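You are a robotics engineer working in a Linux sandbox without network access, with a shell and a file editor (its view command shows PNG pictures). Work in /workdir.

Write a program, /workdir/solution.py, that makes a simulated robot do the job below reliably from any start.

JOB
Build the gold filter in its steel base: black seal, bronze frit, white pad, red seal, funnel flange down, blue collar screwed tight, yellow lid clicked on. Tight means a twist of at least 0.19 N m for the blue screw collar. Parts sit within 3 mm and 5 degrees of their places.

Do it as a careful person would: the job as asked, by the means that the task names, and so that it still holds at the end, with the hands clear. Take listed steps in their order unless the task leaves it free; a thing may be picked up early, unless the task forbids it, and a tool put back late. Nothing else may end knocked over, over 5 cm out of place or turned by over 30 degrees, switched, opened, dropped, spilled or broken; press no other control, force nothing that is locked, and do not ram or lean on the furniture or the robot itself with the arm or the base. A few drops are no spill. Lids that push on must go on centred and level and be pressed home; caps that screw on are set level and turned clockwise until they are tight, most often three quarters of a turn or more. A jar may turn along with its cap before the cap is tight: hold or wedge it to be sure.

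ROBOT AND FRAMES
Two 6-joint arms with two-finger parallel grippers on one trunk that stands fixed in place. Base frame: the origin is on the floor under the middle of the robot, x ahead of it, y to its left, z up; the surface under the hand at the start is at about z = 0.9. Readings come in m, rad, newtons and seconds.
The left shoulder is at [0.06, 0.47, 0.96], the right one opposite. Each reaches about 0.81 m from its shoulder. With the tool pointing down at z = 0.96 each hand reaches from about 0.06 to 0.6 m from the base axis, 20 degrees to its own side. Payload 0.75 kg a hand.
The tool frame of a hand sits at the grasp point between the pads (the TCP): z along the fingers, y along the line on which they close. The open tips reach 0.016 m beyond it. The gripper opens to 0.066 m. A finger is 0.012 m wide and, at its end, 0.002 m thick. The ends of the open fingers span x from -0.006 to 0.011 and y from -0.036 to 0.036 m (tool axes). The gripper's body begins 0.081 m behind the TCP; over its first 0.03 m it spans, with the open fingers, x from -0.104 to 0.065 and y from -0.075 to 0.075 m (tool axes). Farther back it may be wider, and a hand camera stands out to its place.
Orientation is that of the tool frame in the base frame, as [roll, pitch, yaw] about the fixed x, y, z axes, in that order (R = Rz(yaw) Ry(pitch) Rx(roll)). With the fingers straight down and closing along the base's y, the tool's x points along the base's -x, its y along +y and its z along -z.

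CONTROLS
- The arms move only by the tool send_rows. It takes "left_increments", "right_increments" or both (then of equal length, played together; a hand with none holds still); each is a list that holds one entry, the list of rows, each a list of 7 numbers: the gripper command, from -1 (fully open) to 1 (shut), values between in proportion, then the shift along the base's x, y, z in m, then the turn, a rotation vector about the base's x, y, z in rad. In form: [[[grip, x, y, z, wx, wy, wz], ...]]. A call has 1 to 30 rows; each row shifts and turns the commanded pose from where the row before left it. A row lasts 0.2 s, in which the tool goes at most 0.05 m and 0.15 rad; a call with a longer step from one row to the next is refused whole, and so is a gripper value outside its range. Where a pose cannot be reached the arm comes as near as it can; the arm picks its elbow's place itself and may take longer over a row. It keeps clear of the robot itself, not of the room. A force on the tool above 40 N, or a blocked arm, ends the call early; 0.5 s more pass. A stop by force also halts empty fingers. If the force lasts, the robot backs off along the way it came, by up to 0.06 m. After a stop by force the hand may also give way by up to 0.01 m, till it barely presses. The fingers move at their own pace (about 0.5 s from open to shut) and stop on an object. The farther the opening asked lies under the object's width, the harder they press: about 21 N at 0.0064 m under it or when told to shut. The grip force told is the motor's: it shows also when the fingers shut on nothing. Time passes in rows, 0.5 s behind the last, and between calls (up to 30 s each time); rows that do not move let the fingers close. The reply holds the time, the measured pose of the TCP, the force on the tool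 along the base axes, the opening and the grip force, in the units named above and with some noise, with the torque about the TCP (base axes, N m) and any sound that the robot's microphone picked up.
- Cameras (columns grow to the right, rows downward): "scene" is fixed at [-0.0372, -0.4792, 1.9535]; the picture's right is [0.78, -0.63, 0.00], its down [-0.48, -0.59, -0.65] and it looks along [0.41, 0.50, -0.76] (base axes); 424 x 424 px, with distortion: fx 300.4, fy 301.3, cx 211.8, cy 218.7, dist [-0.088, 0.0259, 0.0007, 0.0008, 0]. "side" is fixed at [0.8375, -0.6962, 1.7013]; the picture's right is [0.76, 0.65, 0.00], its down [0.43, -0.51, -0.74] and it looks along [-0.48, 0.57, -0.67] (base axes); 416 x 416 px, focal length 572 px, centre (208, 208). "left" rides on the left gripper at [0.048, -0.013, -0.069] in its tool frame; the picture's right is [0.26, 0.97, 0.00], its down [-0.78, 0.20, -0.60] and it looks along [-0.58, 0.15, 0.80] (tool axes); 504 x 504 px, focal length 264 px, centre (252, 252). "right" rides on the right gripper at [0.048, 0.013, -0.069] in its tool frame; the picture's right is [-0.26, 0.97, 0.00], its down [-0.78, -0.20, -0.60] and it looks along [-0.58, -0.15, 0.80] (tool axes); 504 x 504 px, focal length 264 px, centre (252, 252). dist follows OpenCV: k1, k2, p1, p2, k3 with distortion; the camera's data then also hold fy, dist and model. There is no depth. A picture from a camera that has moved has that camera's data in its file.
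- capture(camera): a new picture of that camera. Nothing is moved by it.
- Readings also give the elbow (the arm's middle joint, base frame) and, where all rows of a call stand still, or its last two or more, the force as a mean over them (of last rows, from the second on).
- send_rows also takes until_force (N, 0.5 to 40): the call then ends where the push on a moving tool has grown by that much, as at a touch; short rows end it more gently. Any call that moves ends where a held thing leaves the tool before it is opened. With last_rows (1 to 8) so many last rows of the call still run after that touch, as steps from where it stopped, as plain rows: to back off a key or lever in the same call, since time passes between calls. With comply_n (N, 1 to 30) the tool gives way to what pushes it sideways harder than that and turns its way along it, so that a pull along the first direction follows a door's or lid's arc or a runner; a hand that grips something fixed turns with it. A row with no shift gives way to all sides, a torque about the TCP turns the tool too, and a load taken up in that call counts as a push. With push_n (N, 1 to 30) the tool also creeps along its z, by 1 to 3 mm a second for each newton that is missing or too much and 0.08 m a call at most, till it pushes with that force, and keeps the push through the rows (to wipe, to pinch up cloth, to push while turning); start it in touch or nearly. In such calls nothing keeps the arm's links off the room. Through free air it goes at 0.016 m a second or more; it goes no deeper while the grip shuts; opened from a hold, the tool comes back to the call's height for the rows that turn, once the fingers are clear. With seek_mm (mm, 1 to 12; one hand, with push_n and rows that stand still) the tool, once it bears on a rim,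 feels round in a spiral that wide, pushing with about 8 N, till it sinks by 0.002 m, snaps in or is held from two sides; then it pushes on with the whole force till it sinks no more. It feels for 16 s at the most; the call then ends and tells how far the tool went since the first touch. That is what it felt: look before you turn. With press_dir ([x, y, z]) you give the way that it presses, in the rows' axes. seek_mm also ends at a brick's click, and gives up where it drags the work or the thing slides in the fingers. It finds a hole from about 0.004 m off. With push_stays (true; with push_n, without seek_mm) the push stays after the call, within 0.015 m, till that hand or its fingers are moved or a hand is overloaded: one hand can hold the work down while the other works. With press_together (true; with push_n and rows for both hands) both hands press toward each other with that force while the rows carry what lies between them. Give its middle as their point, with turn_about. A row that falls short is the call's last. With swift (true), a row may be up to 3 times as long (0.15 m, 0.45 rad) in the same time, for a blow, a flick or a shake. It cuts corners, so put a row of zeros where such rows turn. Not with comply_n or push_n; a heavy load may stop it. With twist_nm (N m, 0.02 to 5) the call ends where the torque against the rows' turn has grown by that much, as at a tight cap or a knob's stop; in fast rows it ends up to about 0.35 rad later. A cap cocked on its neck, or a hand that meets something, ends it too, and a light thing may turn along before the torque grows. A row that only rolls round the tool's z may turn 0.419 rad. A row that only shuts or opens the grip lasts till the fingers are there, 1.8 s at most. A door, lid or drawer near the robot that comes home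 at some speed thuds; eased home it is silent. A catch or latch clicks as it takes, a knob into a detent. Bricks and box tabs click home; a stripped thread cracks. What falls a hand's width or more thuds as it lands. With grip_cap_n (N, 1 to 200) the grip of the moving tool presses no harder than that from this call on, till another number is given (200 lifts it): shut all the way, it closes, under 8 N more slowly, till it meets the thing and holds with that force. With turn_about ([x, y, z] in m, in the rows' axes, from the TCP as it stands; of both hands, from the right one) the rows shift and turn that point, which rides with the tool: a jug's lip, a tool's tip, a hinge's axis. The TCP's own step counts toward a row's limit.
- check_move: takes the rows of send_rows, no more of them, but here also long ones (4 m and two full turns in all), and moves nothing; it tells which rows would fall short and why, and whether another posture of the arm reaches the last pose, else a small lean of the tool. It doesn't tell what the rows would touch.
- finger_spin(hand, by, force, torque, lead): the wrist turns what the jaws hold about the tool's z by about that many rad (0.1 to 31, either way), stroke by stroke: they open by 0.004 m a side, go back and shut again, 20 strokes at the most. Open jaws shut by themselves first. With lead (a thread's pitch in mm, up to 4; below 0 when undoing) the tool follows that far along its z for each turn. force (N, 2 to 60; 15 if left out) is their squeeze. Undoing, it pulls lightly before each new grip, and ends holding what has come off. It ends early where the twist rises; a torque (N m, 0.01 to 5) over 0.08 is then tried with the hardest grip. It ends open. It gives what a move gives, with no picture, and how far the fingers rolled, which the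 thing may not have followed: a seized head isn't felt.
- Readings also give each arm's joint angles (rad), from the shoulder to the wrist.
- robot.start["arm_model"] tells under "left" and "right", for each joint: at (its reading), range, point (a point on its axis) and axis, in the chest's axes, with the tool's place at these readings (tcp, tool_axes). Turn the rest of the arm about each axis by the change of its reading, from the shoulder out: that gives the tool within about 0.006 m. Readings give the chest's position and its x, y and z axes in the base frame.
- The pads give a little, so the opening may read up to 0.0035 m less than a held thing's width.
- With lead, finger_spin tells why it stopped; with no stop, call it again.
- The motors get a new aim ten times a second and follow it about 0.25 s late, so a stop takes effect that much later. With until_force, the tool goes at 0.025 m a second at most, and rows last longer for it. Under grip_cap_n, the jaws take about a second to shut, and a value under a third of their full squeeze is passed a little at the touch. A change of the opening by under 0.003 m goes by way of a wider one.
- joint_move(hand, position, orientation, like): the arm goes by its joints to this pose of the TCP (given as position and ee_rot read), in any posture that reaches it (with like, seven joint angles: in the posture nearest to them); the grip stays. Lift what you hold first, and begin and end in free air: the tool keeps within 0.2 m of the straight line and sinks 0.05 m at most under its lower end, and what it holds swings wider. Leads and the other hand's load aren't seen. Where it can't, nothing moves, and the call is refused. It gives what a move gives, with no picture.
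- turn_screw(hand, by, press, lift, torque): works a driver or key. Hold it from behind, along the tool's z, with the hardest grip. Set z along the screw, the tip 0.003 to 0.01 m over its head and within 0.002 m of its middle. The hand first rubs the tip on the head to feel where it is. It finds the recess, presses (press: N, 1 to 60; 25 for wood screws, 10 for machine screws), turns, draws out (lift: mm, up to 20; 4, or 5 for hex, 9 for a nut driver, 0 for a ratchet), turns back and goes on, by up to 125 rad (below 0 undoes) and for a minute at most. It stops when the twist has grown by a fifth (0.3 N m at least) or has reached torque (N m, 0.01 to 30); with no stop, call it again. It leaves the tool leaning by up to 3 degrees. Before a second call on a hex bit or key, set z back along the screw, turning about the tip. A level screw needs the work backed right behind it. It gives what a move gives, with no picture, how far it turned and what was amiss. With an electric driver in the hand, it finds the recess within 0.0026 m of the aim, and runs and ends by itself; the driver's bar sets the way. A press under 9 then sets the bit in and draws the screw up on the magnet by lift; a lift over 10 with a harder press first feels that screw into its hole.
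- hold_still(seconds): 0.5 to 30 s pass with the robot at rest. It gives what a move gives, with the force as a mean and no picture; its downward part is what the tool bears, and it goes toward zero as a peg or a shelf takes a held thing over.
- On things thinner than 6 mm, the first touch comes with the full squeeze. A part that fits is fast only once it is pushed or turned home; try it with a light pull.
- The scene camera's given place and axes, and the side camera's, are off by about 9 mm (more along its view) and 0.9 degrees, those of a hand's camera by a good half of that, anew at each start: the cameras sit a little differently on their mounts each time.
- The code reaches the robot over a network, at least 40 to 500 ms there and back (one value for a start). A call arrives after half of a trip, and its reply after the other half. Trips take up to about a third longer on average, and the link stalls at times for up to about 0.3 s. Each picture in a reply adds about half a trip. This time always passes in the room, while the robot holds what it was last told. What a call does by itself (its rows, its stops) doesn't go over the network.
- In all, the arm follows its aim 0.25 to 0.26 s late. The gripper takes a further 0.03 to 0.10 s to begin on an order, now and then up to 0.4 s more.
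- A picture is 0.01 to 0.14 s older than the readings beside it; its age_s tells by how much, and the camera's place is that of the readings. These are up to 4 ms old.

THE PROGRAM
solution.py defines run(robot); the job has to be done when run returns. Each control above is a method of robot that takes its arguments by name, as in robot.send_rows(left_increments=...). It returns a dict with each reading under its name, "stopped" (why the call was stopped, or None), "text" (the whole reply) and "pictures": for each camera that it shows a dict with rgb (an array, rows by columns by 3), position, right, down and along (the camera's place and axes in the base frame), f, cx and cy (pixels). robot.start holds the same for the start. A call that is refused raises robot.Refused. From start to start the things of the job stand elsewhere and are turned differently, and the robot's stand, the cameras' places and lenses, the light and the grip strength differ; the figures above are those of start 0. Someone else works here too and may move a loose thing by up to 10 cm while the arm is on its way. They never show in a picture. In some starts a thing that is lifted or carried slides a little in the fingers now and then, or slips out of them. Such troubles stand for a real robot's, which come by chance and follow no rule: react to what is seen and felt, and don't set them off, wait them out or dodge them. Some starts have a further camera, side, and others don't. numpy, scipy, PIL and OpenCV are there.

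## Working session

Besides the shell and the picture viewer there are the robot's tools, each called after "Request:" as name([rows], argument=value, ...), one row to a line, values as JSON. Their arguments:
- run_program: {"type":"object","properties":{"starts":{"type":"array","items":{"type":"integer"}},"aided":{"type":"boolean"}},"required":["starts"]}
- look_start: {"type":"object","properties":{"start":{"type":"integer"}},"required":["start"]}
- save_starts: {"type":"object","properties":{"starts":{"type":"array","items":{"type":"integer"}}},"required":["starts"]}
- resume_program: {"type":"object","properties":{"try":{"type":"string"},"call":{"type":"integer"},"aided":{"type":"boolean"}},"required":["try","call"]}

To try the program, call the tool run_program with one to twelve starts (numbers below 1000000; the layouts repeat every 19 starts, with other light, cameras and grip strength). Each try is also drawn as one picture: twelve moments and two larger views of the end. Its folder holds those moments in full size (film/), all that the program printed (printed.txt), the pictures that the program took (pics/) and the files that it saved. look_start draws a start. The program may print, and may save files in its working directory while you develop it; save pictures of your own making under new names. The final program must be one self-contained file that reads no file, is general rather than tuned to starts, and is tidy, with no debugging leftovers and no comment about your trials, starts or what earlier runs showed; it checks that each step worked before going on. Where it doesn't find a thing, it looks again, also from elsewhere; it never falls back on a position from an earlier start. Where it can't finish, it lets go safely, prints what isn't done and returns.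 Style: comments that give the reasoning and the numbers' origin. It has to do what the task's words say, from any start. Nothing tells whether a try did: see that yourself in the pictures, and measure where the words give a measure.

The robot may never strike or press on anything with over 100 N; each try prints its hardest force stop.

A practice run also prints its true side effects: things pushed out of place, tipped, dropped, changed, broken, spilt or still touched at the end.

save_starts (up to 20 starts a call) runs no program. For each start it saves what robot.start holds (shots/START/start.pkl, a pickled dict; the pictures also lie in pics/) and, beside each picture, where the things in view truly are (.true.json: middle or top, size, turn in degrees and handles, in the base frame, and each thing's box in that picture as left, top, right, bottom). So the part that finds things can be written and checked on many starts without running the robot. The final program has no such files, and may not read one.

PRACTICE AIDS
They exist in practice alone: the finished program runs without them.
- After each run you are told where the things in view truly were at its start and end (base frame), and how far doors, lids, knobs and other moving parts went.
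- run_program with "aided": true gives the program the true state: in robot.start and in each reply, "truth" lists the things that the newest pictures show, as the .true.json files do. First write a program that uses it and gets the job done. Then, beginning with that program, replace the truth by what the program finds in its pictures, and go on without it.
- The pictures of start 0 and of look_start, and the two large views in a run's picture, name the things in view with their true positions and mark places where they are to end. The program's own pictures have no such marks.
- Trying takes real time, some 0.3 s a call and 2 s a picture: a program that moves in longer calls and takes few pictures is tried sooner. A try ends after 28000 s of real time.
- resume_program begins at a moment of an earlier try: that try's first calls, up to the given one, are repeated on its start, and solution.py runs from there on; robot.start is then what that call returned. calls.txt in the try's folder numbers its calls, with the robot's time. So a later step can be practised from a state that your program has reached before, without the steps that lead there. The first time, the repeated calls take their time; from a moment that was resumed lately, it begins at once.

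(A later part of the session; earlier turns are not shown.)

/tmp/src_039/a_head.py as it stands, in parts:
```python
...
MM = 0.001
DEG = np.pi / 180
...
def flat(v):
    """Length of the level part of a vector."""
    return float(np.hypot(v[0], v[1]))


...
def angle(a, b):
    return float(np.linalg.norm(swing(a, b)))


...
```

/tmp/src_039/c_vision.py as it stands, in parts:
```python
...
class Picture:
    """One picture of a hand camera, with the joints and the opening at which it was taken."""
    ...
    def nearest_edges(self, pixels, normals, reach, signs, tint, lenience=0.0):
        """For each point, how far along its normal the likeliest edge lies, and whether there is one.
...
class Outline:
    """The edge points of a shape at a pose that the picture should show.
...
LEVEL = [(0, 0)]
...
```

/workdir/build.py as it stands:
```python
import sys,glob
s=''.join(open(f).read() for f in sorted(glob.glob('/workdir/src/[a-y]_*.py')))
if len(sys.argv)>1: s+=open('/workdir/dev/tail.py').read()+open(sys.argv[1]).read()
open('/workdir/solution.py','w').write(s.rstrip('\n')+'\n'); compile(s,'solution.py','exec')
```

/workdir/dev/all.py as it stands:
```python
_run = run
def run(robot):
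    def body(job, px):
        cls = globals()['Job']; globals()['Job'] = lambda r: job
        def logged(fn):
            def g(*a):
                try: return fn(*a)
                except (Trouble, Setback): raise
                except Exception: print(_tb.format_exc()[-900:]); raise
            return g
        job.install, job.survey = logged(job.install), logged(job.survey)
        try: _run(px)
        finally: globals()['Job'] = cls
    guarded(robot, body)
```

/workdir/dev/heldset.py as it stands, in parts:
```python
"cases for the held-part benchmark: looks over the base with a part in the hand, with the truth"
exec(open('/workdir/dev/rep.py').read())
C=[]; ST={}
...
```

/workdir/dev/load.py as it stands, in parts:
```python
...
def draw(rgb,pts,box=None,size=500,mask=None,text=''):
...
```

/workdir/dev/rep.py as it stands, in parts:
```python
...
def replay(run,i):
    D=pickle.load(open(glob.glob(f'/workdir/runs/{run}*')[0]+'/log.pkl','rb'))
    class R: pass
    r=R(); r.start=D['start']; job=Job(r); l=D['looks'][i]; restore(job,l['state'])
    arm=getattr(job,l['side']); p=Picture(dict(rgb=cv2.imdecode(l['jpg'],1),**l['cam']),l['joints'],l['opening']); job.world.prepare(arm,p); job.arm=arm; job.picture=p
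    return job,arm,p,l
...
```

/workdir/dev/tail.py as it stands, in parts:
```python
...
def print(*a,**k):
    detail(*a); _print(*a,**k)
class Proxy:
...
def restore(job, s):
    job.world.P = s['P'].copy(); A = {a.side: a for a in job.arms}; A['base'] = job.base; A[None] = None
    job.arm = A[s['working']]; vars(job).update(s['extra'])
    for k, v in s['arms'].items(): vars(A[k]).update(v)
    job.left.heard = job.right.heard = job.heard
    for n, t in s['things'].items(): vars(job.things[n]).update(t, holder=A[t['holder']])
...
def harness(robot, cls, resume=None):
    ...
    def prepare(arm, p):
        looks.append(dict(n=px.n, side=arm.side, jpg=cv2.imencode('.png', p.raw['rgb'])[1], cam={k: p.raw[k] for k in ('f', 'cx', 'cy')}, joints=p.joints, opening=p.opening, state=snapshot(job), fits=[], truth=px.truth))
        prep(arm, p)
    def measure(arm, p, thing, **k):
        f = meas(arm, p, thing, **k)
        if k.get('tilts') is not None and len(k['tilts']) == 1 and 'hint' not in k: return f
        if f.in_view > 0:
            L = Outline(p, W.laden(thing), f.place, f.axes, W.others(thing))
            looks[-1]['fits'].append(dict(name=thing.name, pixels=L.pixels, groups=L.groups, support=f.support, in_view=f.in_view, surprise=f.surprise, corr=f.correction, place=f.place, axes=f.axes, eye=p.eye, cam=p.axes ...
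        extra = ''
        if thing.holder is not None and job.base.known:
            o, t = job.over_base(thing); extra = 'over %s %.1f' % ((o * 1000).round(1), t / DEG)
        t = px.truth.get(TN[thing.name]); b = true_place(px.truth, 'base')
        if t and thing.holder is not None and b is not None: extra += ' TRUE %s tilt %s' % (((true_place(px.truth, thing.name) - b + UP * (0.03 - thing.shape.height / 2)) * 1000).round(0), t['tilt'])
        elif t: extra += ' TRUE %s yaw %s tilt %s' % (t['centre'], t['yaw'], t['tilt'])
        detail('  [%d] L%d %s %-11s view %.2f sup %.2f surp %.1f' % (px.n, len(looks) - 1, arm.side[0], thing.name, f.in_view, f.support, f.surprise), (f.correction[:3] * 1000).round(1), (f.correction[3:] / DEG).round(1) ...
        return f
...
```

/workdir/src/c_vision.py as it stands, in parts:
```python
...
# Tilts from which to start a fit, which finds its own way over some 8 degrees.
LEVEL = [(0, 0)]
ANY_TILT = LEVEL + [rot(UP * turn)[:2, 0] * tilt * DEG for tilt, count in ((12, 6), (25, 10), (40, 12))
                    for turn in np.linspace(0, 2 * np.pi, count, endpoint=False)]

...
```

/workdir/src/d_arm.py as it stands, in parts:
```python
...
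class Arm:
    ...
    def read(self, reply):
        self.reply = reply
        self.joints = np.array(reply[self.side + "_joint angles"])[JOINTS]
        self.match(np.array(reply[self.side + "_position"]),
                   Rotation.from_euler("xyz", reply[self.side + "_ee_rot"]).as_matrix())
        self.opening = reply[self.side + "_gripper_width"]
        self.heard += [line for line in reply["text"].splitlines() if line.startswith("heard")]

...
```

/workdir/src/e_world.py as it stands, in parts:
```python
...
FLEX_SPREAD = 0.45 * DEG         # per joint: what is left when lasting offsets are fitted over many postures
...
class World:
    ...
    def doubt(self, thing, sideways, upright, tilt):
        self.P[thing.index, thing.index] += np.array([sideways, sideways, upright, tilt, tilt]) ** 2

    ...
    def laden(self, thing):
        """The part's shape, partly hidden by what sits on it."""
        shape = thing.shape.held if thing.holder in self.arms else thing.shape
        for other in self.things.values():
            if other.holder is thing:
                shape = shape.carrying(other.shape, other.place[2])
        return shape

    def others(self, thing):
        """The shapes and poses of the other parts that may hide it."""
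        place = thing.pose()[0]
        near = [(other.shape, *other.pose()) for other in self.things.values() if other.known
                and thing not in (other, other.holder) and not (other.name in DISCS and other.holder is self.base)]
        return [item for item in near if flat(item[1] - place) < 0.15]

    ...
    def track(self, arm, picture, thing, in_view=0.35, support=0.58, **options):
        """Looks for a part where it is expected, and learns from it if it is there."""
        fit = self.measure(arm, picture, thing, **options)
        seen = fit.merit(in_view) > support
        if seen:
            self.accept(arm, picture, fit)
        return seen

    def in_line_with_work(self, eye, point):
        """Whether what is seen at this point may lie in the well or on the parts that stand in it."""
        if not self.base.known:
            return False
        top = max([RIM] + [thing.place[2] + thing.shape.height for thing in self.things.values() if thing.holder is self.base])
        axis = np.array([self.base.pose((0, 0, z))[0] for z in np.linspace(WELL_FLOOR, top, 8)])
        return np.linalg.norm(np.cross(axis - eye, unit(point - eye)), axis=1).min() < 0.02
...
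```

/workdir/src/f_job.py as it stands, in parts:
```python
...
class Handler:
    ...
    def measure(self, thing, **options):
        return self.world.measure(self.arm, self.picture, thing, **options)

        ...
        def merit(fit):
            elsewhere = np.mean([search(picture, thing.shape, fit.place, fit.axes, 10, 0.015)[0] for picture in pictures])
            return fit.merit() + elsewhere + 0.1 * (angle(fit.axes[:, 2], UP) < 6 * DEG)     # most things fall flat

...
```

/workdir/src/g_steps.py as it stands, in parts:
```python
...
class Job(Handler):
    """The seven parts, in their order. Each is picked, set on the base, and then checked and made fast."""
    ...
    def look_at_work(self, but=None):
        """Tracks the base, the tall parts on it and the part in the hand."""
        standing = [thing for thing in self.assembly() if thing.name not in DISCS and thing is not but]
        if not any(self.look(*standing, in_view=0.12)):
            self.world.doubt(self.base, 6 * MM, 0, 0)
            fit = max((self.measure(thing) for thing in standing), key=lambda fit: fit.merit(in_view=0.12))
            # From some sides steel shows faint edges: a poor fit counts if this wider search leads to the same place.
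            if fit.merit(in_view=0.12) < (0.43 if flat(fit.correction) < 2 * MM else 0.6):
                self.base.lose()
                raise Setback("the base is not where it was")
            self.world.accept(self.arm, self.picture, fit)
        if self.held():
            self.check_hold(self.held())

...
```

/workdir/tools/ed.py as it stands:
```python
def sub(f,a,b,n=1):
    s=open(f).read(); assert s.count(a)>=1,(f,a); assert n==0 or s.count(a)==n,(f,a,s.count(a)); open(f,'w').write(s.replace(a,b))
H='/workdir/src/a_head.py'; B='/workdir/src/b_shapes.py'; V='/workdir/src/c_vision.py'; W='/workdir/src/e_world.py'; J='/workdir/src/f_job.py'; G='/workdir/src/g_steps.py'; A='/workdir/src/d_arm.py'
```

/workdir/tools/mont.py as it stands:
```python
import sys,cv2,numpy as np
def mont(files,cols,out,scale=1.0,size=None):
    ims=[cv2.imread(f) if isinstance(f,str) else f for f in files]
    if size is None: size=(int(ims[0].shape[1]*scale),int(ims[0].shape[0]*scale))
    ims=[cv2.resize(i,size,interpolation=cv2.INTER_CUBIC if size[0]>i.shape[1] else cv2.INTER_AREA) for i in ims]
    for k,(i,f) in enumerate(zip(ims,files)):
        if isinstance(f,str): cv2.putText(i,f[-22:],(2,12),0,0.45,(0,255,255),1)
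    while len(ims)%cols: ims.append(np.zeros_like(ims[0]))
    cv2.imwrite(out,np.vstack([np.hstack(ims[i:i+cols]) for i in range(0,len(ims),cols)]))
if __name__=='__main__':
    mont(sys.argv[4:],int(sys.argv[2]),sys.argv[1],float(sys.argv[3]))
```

View /workdir/view/b.png

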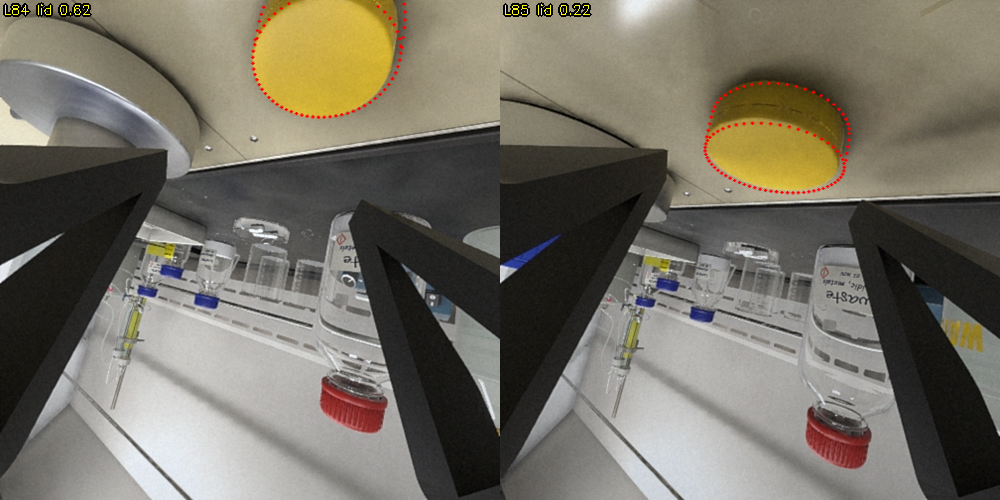

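View /workdir/view/a.png

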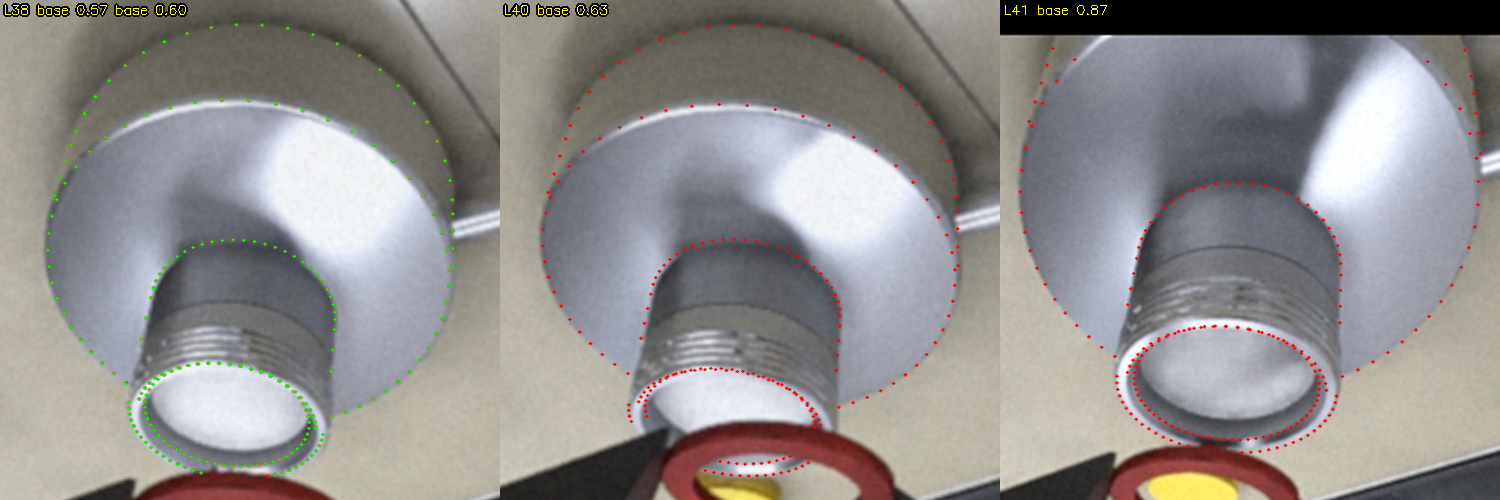

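```bash
cd /workdir; cat dev/rep.py; cat dev/load.py | head -30
```

```text
exec(open('/workdir/dev/load.py').read())
exec(open('/workdir/dev/tail.py').read())
def replay(run,i):
    D=pickle.load(open(glob.glob(f'/workdir/runs/{run}*')[0]+'/log.pkl','rb'))
    class R: pass
    r=R(); r.start=D['start']; job=Job(r); l=D['looks'][i]; restore(job,l['state'])
    arm=getattr(job,l['side']); p=Picture(dict(rgb=cv2.imdecode(l['jpg'],1),**l['cam']),l['joints'],l['opening']); job.world.prepare(arm,p); job.arm=arm; job.picture=p
    return job,arm,p,l
def showfit(job,p,l,th,f,size=600,box=None):
    L=Outline(p,th.shape,f.place,f.axes,job.world.others(th))
    off,found=p.nearest_edges(L.pixels,L.normals,1.5,L.signs,th.shape.tint)
    ok=found&(abs(off)<0.9)
    return draw(cv2.imdecode(l['jpg'],1),[L.pixels[~ok],L.pixels[ok]],size=size,box=box,text=f'{th.name} {f.support:.2f} {f.in_view:.2f}')
import sys,glob,pickle,json,time
sys.path[:0]=['/workdir/dev','/workdir/tools']
for _f in sorted(glob.glob('/workdir/src/[a-y]_*.py')): exec(compile(open(_f).read(),_f,'exec'))
from mont import mont
np.set_printoptions(precision=4,suppress=True,linewidth=200)
def rpy(a): return Rotation.from_euler('xyz',a).as_matrix()
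def draw(rgb,pts,box=None,size=500,mask=None,text=''):
    pts=[p for p in pts if len(p)]
    if box is None:
        allp=np.vstack(pts); lo=allp.min(0)-10; hi=allp.max(0)+10; w=max(hi-lo); c=(lo+hi)/2
    else: c=np.array(box[:2]); w=box[2]
    k=size/w; M=np.array([[k,0,size/2-k*c[0]],[0,k,size/2-k*c[1]]])
    im=np.ascontiguousarray(rgb[:,:,::-1]).astype(np.uint8)
    if mask is not None: im[mask==0,1]=im[mask==0,1]//2+40
    im=cv2.warpAffine(im,M,(size,size),flags=cv2.INTER_CUBIC)
    C=[(0,0,255),(0,255,0),(255,0,255),(255,255,0),(0,255,255),(255,0,0),(0,128,255),(255,255,255)]
    for j,p in enumerate(pts):
        for u in p: cv2.circle(im,tuple((np.round((u*k+M[:,2])*8)).astype(int).tolist()),8,C[j%len(C)],-1,cv2.LINE_AA,3)
    cv2.putText(im,text,(3,14),0,.45,(0,0,0),3); cv2.putText(im,text,(3,14),0,.45,(0,255,255),1)
    return im
TN={"base":"steel filter base","black seal":"black seal","bronze frit":"bronze frit","white pad":"white filter pad","red seal":"red seal","funnel":"clear filter funnel","collar":"blue screw collar","lid":"yellow funnel lid"}
def layout(s):
    T={}
    for f in glob.glob(f'/workdir/shots/{s%19}/pics/*.true.json'):
        for t in json.load(open(f))['things']: T[t['name']]=t
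    o={}
    for k,n in TN.items():
        if n not in T: continue
        t=T[n]; c=np.array(t['centre']); c[2]=t['foot_top_z'][0]
        if k=='base': y=np.radians(t['yaw']); c[:2]-=0.011*np.array([-np.sin(y),np.cos(y)])
```

```bash
cd /workdir; cat > dev/flex.py <<'E'
exec(open('/workdir/dev/rep.py').read())
for run,i,name in (('040_start70',84,'lid'),('040_start70',85,'lid'),('040_start78',38,'base'),('040_start78',40,'base'),('039_start70',92,'funnel'),('039_start71',120,'lid')):
    out=[]
    for ex,th in ((0,0),(0.5,0),(1,0),(2,0),(0,1),(1,1)):
        job,arm,p,l=replay(run,i); w=job.world; fl=w.offsets[arm]+6; w.P[fl,fl]+=(ex*DEG)**2; t=job.things[name]
        if th: w.doubt(t,3*MM,3*MM,2*DEG)
        f=job.measure(t); out.append('%.2f/%.1f'%(f.support,f.surprise))
        if ex==1 and not th: c=(f.correction[:3]*1000).round(1),(f.correction[3:]/DEG).round(1)
    print(run,i,name,out,*c, 'off',(arm.offset/DEG).round(1),'mount',((arm.mount[0]-arm.given_mount[0])*1000).round(1))
E
python dev/flex.py
```

```text
040_start70 84 lid ['0.62/3.3', '0.59/3.0', '0.91/2.5', '0.93/1.7', '0.84/2.2', '0.93/1.6'] [ 4.6 10.2  2.1] [ 1.4 -2.6] off [-2.6  1.1 -2.   1.8  1.4  0.3] mount [-9.8 -2.1  2.5]
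040_start70 85 lid ['0.22/0.6', '0.98/3.7', '0.98/2.1', '0.98/1.1', '0.98/1.9', '0.98/1.3'] [ 2.3 -2.5 -3.6] [ 0.9 -1.9] off [-2.1  1.9 -3.2  1.8  2.3  0.7] mount [-9.8 -2.1  2.5]
040_start78 38 base ['0.57/1.8', '0.58/1.7', '0.59/1.6', '0.61/1.4', '0.62/0.9', '0.61/0.7'] [-4.8 -1.   0.8] [-0.5 -0.4] off [ 3.1 -0.2  0.5 -5.1 -1.6 -1.1] mount [11.7 -5.1 -8.2]
040_start78 40 base ['0.63/2.0', '0.63/1.9', '0.62/1.7', '0.63/1.3', '0.64/1.1', '0.63/0.8'] [-5.4 -0.5  4. ] [-0.6 -0.5] off [ 3.  -0.2  0.5 -5.1 -1.6 -1.2] mount [11.7 -5.1 -8.2]
039_start70 92 funnel ['0.39/1.1', '0.36/1.1', '0.35/0.9', '0.39/1.0', '0.52/2.9', '0.52/2.6'] [ 2.2  4.6 -0.7] [ 0.3 -0.5] off [-2.2  1.2 -2.4  2.2  2.4  1.5] mount [-10.1  -2.1   2.5]
039_start71 120 lid ['0.58/3.2', '0.62/3.4', '0.72/3.3', '0.70/2.5', '0.94/3.0', '0.94/2.8'] [-0.5  0.1  0.2] [-0.3  2.5] off [-0.5 -0.2  0.2  1.  -2.9 -0.3] mount [-2.5 -1.   5.1]
```

```bash
cd /workdir; cat > /tmp/v.py <<'E'
exec(open('/workdir/dev/rep.py').read())
ims=[]
for run,i,name in (('040_start78',38,'base'),('040_start78',40,'base')):
    job,arm,p,l=replay(run,i); t=job.things[name]; f=job.measure(t)
    sh=job.world.laden(t); L=Outline(p,sh,f.place,f.axes,job.world.others(t))
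    off,found=p.nearest_edges(L.pixels,L.normals,1.5,L.signs,sh.tint); ok=found&(abs(off)<0.9)
    print([(int(g),int((L.groups==g).sum()),round(float(ok[L.groups==g].mean()),2),round(float(found[L.groups==g].mean()),2)) for g in np.unique(L.groups)], p.grain)
    ims.append(draw(cv2.imdecode(l['jpg'],1),[L.pixels[~ok],L.pixels[ok]],size=750))
mont(ims,2,'/workdir/view/a.png')
E
python /tmp/v.py
```

```text
[(0, 26, 0.58, 1.0), (1, 23, 0.65, 0.96), (2, 23, 0.78, 1.0), (3, 27, 0.48, 0.85), (4, 28, 0.5, 1.0), (5, 26, 0.62, 0.96), (6, 54, 0.5, 0.81), (9, 4, 0.5, 0.75), (10, 4, 0.25, 0.75), (11, 3, 1.0, 1.0), (12, 3, 0.67, 1.0)] 1.3432753086090088
[(0, 26, 0.77, 1.0), (1, 23, 0.83, 0.96), (2, 23, 0.74, 1.0), (3, 27, 0.44, 0.89), (4, 18, 0.5, 1.0), (5, 26, 0.5, 1.0), (6, 39, 0.69, 0.92), (9, 4, 0.75, 0.75), (10, 4, 0.25, 1.0), (11, 4, 0.75, 1.0), (12, 4, 0.0, 1.0)] 1.3411405086517334
```

View /workdir/view/a.png

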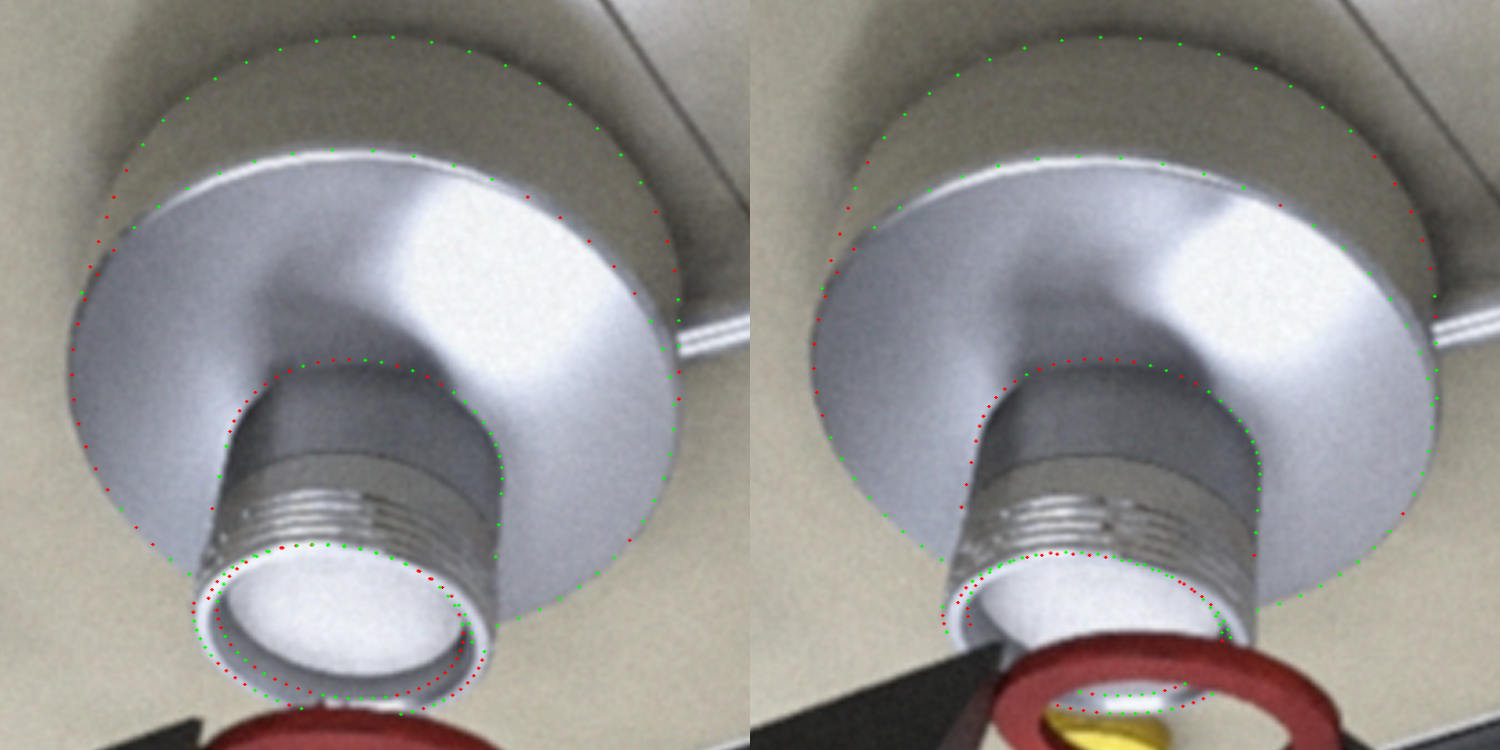

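```bash
cd /workdir; cat > dev/flex2.py <<'E'
exec(open('/workdir/dev/rep.py').read())
NEAR=LEVEL+[np.array(t)*3*DEG for t in ((1,0),(-1,0),(0,1),(0,-1))]
def rep(D,i):
    class R: pass
    r=R(); r.start=D['start']; job=Job(r); l=D['looks'][i]; restore(job,l['state'])
    arm=getattr(job,l['side']); p=Picture(dict(rgb=cv2.imdecode(l['jpg'],1),**l['cam']),l['joints'],l['opening']); job.world.prepare(arm,p); job.arm=arm; job.picture=p
    return job,arm,p,l
n=tot=0
for d in sorted(glob.glob('/workdir/runs/03[679]_*')+glob.glob('/workdir/runs/040_*')):
    D=pickle.load(open(d+'/log.pkl','rb'))
    for i,l in enumerate(D['looks']):
        F=[f for f in l['fits'] if f['in_view']>0.12]
        if not F: continue
        f0=F[0]; st=l['state']['things'][f0['name']]; tot+=1
        if not st['known'] or st['holder'] in ('left','right') or f0['support']>0.72: continue
        job,arm,p,l=rep(D,i); w=job.world; t=job.things[f0['name']]; a=job.measure(t)
        fl=w.offsets[arm]+6; w.P[fl,fl]+=(1*DEG)**2
        b=job.measure(t,tilts=NEAR); n+=1
        if b.support>a.support+0.08: print(d[-11:],i,l['side'][0],t.name,'view %.2f'%a.in_view,'%.2f/%.1f -> %.2f/%.1f'%(a.support,a.surprise,b.support,b.surprise),((b.place-a.place)*1000).round(1),round(angle(a.axes[:,2],b.axes[:,2])/DEG,1))
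print(n,tot)
E
time python dev/flex2.py
```

```text
Traceback (most recent call last):
  File "/workdir/dev/flex2.py", line 16, in <module>
    job,arm,p,l=rep(D,i); w=job.world; t=job.things[f0['name']]; a=job.measure(t)
                                                                   ~~~~~~~~~~~^^^
  File "/workdir/src/f_job.py", line 59, in measure
    return self.world.measure(self.arm, self.picture, thing, **options)
           ~~~~~~~~~~~~~~~~~~^^^^^^^^^^^^^^^^^^^^^^^^^^^^^^^^^^^^^^^^^^
  File "/workdir/src/e_world.py", line 129, in measure
    best = hint if hint is not None else search(picture, shape, place, tilted(axes, tilt),
                                         ~~~~~~^^^^^^^^^^^^^^^^^^^^^^^^^^^^^^^^^^^^^^^^^^^
  File "/workdir/src/c_vision.py", line 180, in search
    line = Outline(picture, shape, picture.eye + sight * scale - middle, axes, others)
  File "/workdir/src/c_vision.py", line 128, in __init__
    first, span = {NEAR: (-side, 2 * side), FAR: (side, 2 * (np.pi - side)), ALL: (0, 2 * np.pi)}[half]
                  ^^^^^^^^^^^^^^^^^^^^^^^^^^^^^^^^^^^^^^^^^^^^^^^^^^^^^^^^^^^^^^^^^^^^^^^^^^^^^^^
TypeError: unhashable type: 'list'

real	0m0.588s
user	0m0.566s
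sys	0m0.090s
```

```bash
cd /workdir; sed -i 's/^NEAR=LEVEL/SLIGHT=LEVEL/; s/tilts=NEAR/tilts=SLIGHT/' dev/flex2.py; time python dev/flex2.py
```

```text
036_start47 27 l base view 0.67 0.56/1.2 -> 0.84/0.6 [-0.3  0.3  0.5] 0.5
036_start48 40 r funnel view 1.00 0.05/1.4 -> 0.28/3.9 [ 10.  -16.9 -21.5] 3.7
036_start48 50 r base view 0.57 0.61/2.8 -> 0.85/0.3 [0.  0.1 0.2] 0.5
036_start48 70 r base view 1.00 0.69/1.0 -> 0.78/1.2 [ 0.3 -0.   1.2] 0.7
036_start49 82 r base view 0.89 0.66/0.8 -> 0.81/1.0 [ 0.4  0.6 -0.3] 0.8
036_start49 89 r base view 0.91 0.72/0.6 -> 0.83/0.6 [-0.   0.1 -0. ] 0.4
036_start49 101 r base view 0.58 0.67/0.4 -> 0.80/0.5 [-0.1  0.1 -0.3] 0.5
036_start50 62 r base view 0.45 0.71/1.7 -> 0.96/1.0 [ 0.2  0.6 -0.7] 1.0
036_start50 69 r base view 1.00 0.67/0.7 -> 0.80/0.8 [-0.1  1.  -0.6] 0.4
036_start51 71 r base view 0.94 0.69/1.5 -> 0.80/0.7 [ 0.   0.2 -0.2] 0.2
036_start51 78 r base view 0.97 0.72/0.8 -> 0.81/0.8 [ 0.1  0.1 -0.2] 0.2
036_start53 65 r base view 0.53 0.71/1.3 -> 0.82/1.7 [-0.1 -0.1 -0.3] 0.5
037_start54 3 l collar view 0.28 0.20/0.2 -> 0.45/0.8 [ 4.6 -3.9 -3.9] 0.3
037_start54 61 r base view 0.59 0.72/0.3 -> 0.82/1.5 [ 0.2  0.2 -0.6] 0.6
037_start54 70 r base view 0.70 0.66/0.7 -> 0.75/0.7 [ 0.3 -0.4 -0.6] 0.7
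037_start54 71 r base view 0.71 0.64/0.4 -> 0.73/1.0 [-0.2  0.4  0.1] 0.7
037_start55 72 l base view 0.94 0.65/0.5 -> 0.74/1.4 [-0.1  1.1 -0.6] 0.8
037_start55 76 l base view 0.94 0.60/1.5 -> 0.74/1.9 [ 0.7 -0.  -0.1] 1.6
037_start55 77 l base view 0.96 0.66/1.1 -> 0.74/1.4 [ 0.5  0.9 -0.5] 1.4
037_start55 78 l base view 0.97 0.64/1.4 -> 0.78/1.7 [ 0.3  0.1 -0. ] 1.3
037_start55 79 l base view 0.94 0.60/1.0 -> 0.73/1.7 [-0.3  0.2  0.6] 0.7
037_start55 80 l base view 0.94 0.60/0.7 -> 0.75/1.7 [-0.1  0.2  0.1] 0.9
037_start55 88 r base view 0.51 0.71/0.9 -> 0.90/0.4 [-0.8 -0.8 -0.5] 0.6
037_start56 74 l base view 0.90 0.71/0.9 -> 0.82/0.3 [ 0.9 -0.4  0.5] 0.3
037_start56 82 l base view 0.91 0.70/0.7 -> 0.82/0.4 [ 1.1 -0.5  0.4] 0.1
037_start56 95 l base view 0.53 0.68/0.7 -> 0.89/0.8 [ 0.4 -0.9 -1. ] 0.6
037_start57 72 r base view 1.00 0.72/0.5 -> 0.81/0.6 [ 0.1  0.7 -0.1] 0.6
037_start59 1 r collar view 1.00 0.26/0.6 -> 1.00/2.2 [-14.7   5.6  -1.8] 1.5
037_start59 74 r base view 0.96 0.67/1.3 -> 0.88/1.0 [ 0.9  0.6 -0.1] 0.5
037_start59 102 r lid view 1.00 0.57/0.8 -> 0.66/3.0 [ 0.  -0.8 -5. ] 11.4
037_start60 84 r base view 1.00 0.71/0.9 -> 0.80/0.6 [-0.2  1.1 -0.2] 0.6
037_start61 71 r base view 0.99 0.70/0.9 -> 0.80/1.3 [ 0.6 -0.  -1.4] 1.2
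037_start61 73 r base view 0.99 0.66/0.9 -> 0.77/1.1 [ 0.5 -0.1 -1.3] 0.9
039_start68 112 r base view 1.00 0.66/0.7 -> 0.77/1.2 [ 0.2 -0.1 -0.4] 1.1
039_start70 92 l funnel view 0.40 0.39/1.1 -> 0.91/1.4 [ 1.   0.9 -2.3] 1.3
039_start70 102 l funnel view 0.21 0.54/1.0 -> 0.83/1.1 [ 1.8 -1.6 -5.8] 0.9
039_start71 60 r base view 0.57 0.60/2.2 -> 0.71/2.2 [0.2 0.3 0.2] 0.5
039_start71 119 r lid view 1.00 0.65/2.3 -> 0.80/4.1 [-0.1  0.  -0. ] 2.2
039_start71 120 r lid view 1.00 0.58/3.2 -> 0.72/3.3 [-0.2 -0.   0.1] 1.0
039_start72 73 r base view 1.00 0.59/0.6 -> 0.79/0.5 [0.2 0.6 0.4] 0.6
039_start72 74 r base view 0.97 0.67/1.0 -> 0.87/0.5 [-0.1  0.9 -0. ] 0.4
039_start72 92 l base view 0.31 0.68/1.5 -> 0.85/0.5 [-0.2  0.8  1.2] 0.4
039_start74 59 r base view 0.61 0.63/2.8 -> 0.94/0.4 [0.2 0.4 0.3] 1.1
039_start74 60 r base view 0.72 0.69/2.4 -> 0.83/0.7 [-0.1 -0.   0.6] 0.7
039_start74 69 l base view 0.97 0.59/1.4 -> 0.75/2.8 [-0.9  0.1  1. ] 1.5
039_start74 70 l base view 0.95 0.72/1.2 -> 0.86/1.0 [ 0.3  0.7 -0.5] 1.0
039_start74 74 l base view 1.00 0.67/1.0 -> 0.81/1.2 [ 0.4 -0.2 -0.6] 1.0
039_start74 75 l base view 1.00 0.70/0.4 -> 0.80/0.7 [ 0.2 -0.1 -0.2] 0.6
040_start70 79 r base view 0.98 0.70/0.7 -> 0.78/0.4 [-0.  -0.1  0.2] 0.2
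040_start70 80 r base view 1.00 0.64/0.4 -> 0.75/0.2 [-0.1  1.  -0.6] 0.1
040_start70 82 r base view 0.98 0.66/1.0 -> 0.83/0.2 [ 0.7  0.3 -0.9] 0.1
040_start70 84 l lid view 0.69 0.62/3.3 -> 0.94/2.5 [ 2.8 -2.4 -2.7] 2.1
040_start70 85 l lid view 1.00 0.22/0.6 -> 0.98/2.1 [ 2.3 -2.6 -2.9] 2.0
040_start70 94 l funnel view 0.55 0.60/2.2 -> 0.83/2.1 [0.7 2.2 2.2] 2.0
040_start71 72 r base view 1.00 0.58/0.9 -> 0.78/0.7 [0.5 0.8 0.3] 0.7
040_start75 68 l base view 0.94 0.71/0.7 -> 0.87/0.8 [ 0.2  0.8 -1.5] 0.8
040_start75 70 l base view 0.95 0.63/0.4 -> 0.84/1.5 [ 0.8  0.8 -0.6] 1.3
040_start75 75 l base view 0.95 0.68/0.6 -> 0.90/1.5 [ 1.  -0.5 -1.6] 1.4
040_start75 76 l base view 0.93 0.65/0.9 -> 0.87/1.6 [ 1.2  0.3 -1.4] 1.5
040_start76 71 r base view 1.00 0.67/0.7 -> 0.81/0.4 [ 0.3  0.6 -1. ] 0.3
040_start76 73 r base view 1.00 0.70/0.5 -> 0.81/0.5 [ 0.3  0.6 -1.3] 0.3
040_start77 69 l base view 0.94 0.65/0.4 -> 0.73/0.5 [ 0.1  0.1 -0.1] 0.3
040_start77 73 l base view 0.95 0.65/0.4 -> 0.86/1.2 [ 0.4 -0.  -0.4] 1.0
040_start77 74 l base view 0.91 0.56/0.5 -> 0.80/0.8 [ 0.2  0.5 -0.5] 0.7
040_start77 75 l base view 0.95 0.67/0.4 -> 0.81/1.4 [ 0.6 -0.2 -0.8] 1.2
040_start77 77 l base view 0.94 0.70/0.4 -> 0.93/1.2 [ 0.4 -0.2 -0.5] 1.1
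040_start77 78 l base view 0.93 0.62/0.9 -> 0.90/1.5 [ 0.5 -0.1 -0.6] 1.3
040_start77 79 l base view 0.92 0.67/0.5 -> 0.85/1.0 [ 0.2  0.1 -0.3] 0.7
040_start78 72 r base view 0.96 0.59/0.4 -> 0.89/0.4 [0.1 0.9 0.7] 0.2
040_start79 74 r base view 0.95 0.65/1.3 -> 0.88/0.5 [ 1.   0.5 -0.6] 0.3
040_start79 88 r base view 0.61 0.71/0.8 -> 0.86/1.1 [0.  0.1 0.1] 0.3
040_start80 87 r base view 0.51 0.71/0.6 -> 0.85/0.3 [ 0.   0.  -1.6] 0.2
185 3107
real	1m3.216s
user	0m59.538s
sys	0m1.031s
```

```bash
cd /workdir; cat > /tmp/v.py <<'E'
exec(open('/workdir/dev/rep.py').read())
for run,i,name in (('040_start78',38,'base'),('040_start78',40,'base')):
    job,arm,p,l=replay(run,i); t=job.things[name]; job.world.doubt(t,5*MM,5*MM,4*DEG)
    for a in (-4,-2,0,2,4):
        print([ '%.2f %s'%((f:=job.measure(t,tilts=[np.array([a,b])*DEG])).support,(f.correction[3:]/DEG).round(1)) for b in (-4,-2,0,2,4)])
    print()
E
python /tmp/v.py
```

```text
['0.66 [-1.1 -1.4]', '0.66 [-1.6  0.6]', '0.62 [-1.1 -0.3]', '0.65 [-1.7  0.7]', '0.66 [-1.7  0.7]']
['0.63 [-1.  -0.7]', '0.64 [-1.  -0.6]', '0.63 [-1.  -0.4]', '0.65 [-1.4  1. ]', '0.63 [-1.4  1.1]']
['0.63 [-1.  -0.7]', '0.60 [-0.8 -0.6]', '0.61 [-0.9 -0.6]', '0.64 [-1.4  1. ]', '0.54 [3.1 3.1]']
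['0.59 [-0.6 -0.6]', '0.59 [-0.6 -0.6]', '0.59 [-0.7 -0.6]', '0.54 [3.6 2.8]', '0.58 [4.  3.3]']
['0.65 [ 0.3 -1. ]', '0.66 [ 0.1 -1. ]', '0.48 [3.9 2.3]', '0.57 [3.9 2.9]', '0.51 [4.4 4.5]']

['0.55 [-4.2 -3.9]', '0.60 [-0.9 -0.6]', '0.61 [-1.3  0.2]', '0.67 [-1.4  0.6]', '0.53 [-3.6  2.6]']
['0.63 [-0.9 -1.1]', '0.62 [-0.9 -0.6]', '0.68 [-1.2 -0.2]', '0.68 [-1.4  0.6]', '0.56 [-2.3  2.2]']
['0.62 [-0.8 -0.7]', '0.62 [-0.8 -0.7]', '0.62 [-0.8 -0.6]', '0.53 [1.9 0.6]', '0.54 [-0.3  3.1]']
['0.63 [-0.9 -0.9]', '0.62 [-0.8 -0.6]', '0.64 [-0.7 -0.5]', '0.57 [3.8 2.4]', '0.56 [4.3 4.7]']
['0.66 [-0.7 -1.4]', '0.65 [ 1.1 -1. ]', '0.49 [3.9 1.2]', '0.59 [4.5 4.2]', '0.55 [3.7 4.3]']
```

```bash
cd /workdir; python - <<'E'
exec(open('/workdir/tools/ed.py').read())
sub(W,'''        fit = self.measure(arm, picture, thing, **options)
        seen = fit.merit(in_view) > support
''','''        fit = self.measure(arm, picture, thing, **options)
        if not options and fit.in_view > in_view and fit.support < 0.66:
            # In a new posture the arm may flex by more than it usually does, which would spoil the fit.
            sure, flex = self.P.copy(), self.offsets[arm] + 6
            self.P[flex, flex] += (2 * FLEX_SPREAD) ** 2
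            wider = self.measure(arm, picture, thing, NEARLY_LEVEL)
            if wider.merit(in_view) > max(fit.support + 0.15, support + 0.1):
                fit = wider
            else:
                self.P = sure
        seen = fit.merit(in_view) > support
''')
sub(V,'''LEVEL = [(0, 0)]
''','''LEVEL = [(0, 0)]
NEARLY_LEVEL = LEVEL + list(np.array([(3, 0), (-3, 0), (0, 3), (0, -3)]) * DEG)
''')
sub(G,'''            # From some sides steel shows faint edges: a poor fit counts if this wider search leads to the same place.
            if fit.merit(in_view=0.12) < (0.43 if flat(fit.correction) < 2 * MM else 0.6):
''','''            # From some sides steel shows faint edges: a poor fit counts if this wider search leads to the same place,
            # or if so much of the outline is in view that it cannot be chance.
            if fit.merit(in_view=0.12) < (0.43 if flat(fit.correction) < 2 * MM else 0.65 - 0.15 * fit.in_view):
''')
E
grep -n "if k.get('tilts')" dev/tail.py; sed -i 's/    def measure(arm, p, thing, \*\*k):/    def measure(arm, p, thing, *a, **k):/; s/        f = meas(arm, p, thing, \*\*k)/        f = meas(arm, p, thing, *a, **k)/' dev/tail.py; python build.py dev/all.py
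```

```text
61:        if k.get('tilts') is not None and len(k['tilts']) == 1 and 'hint' not in k: return f
```

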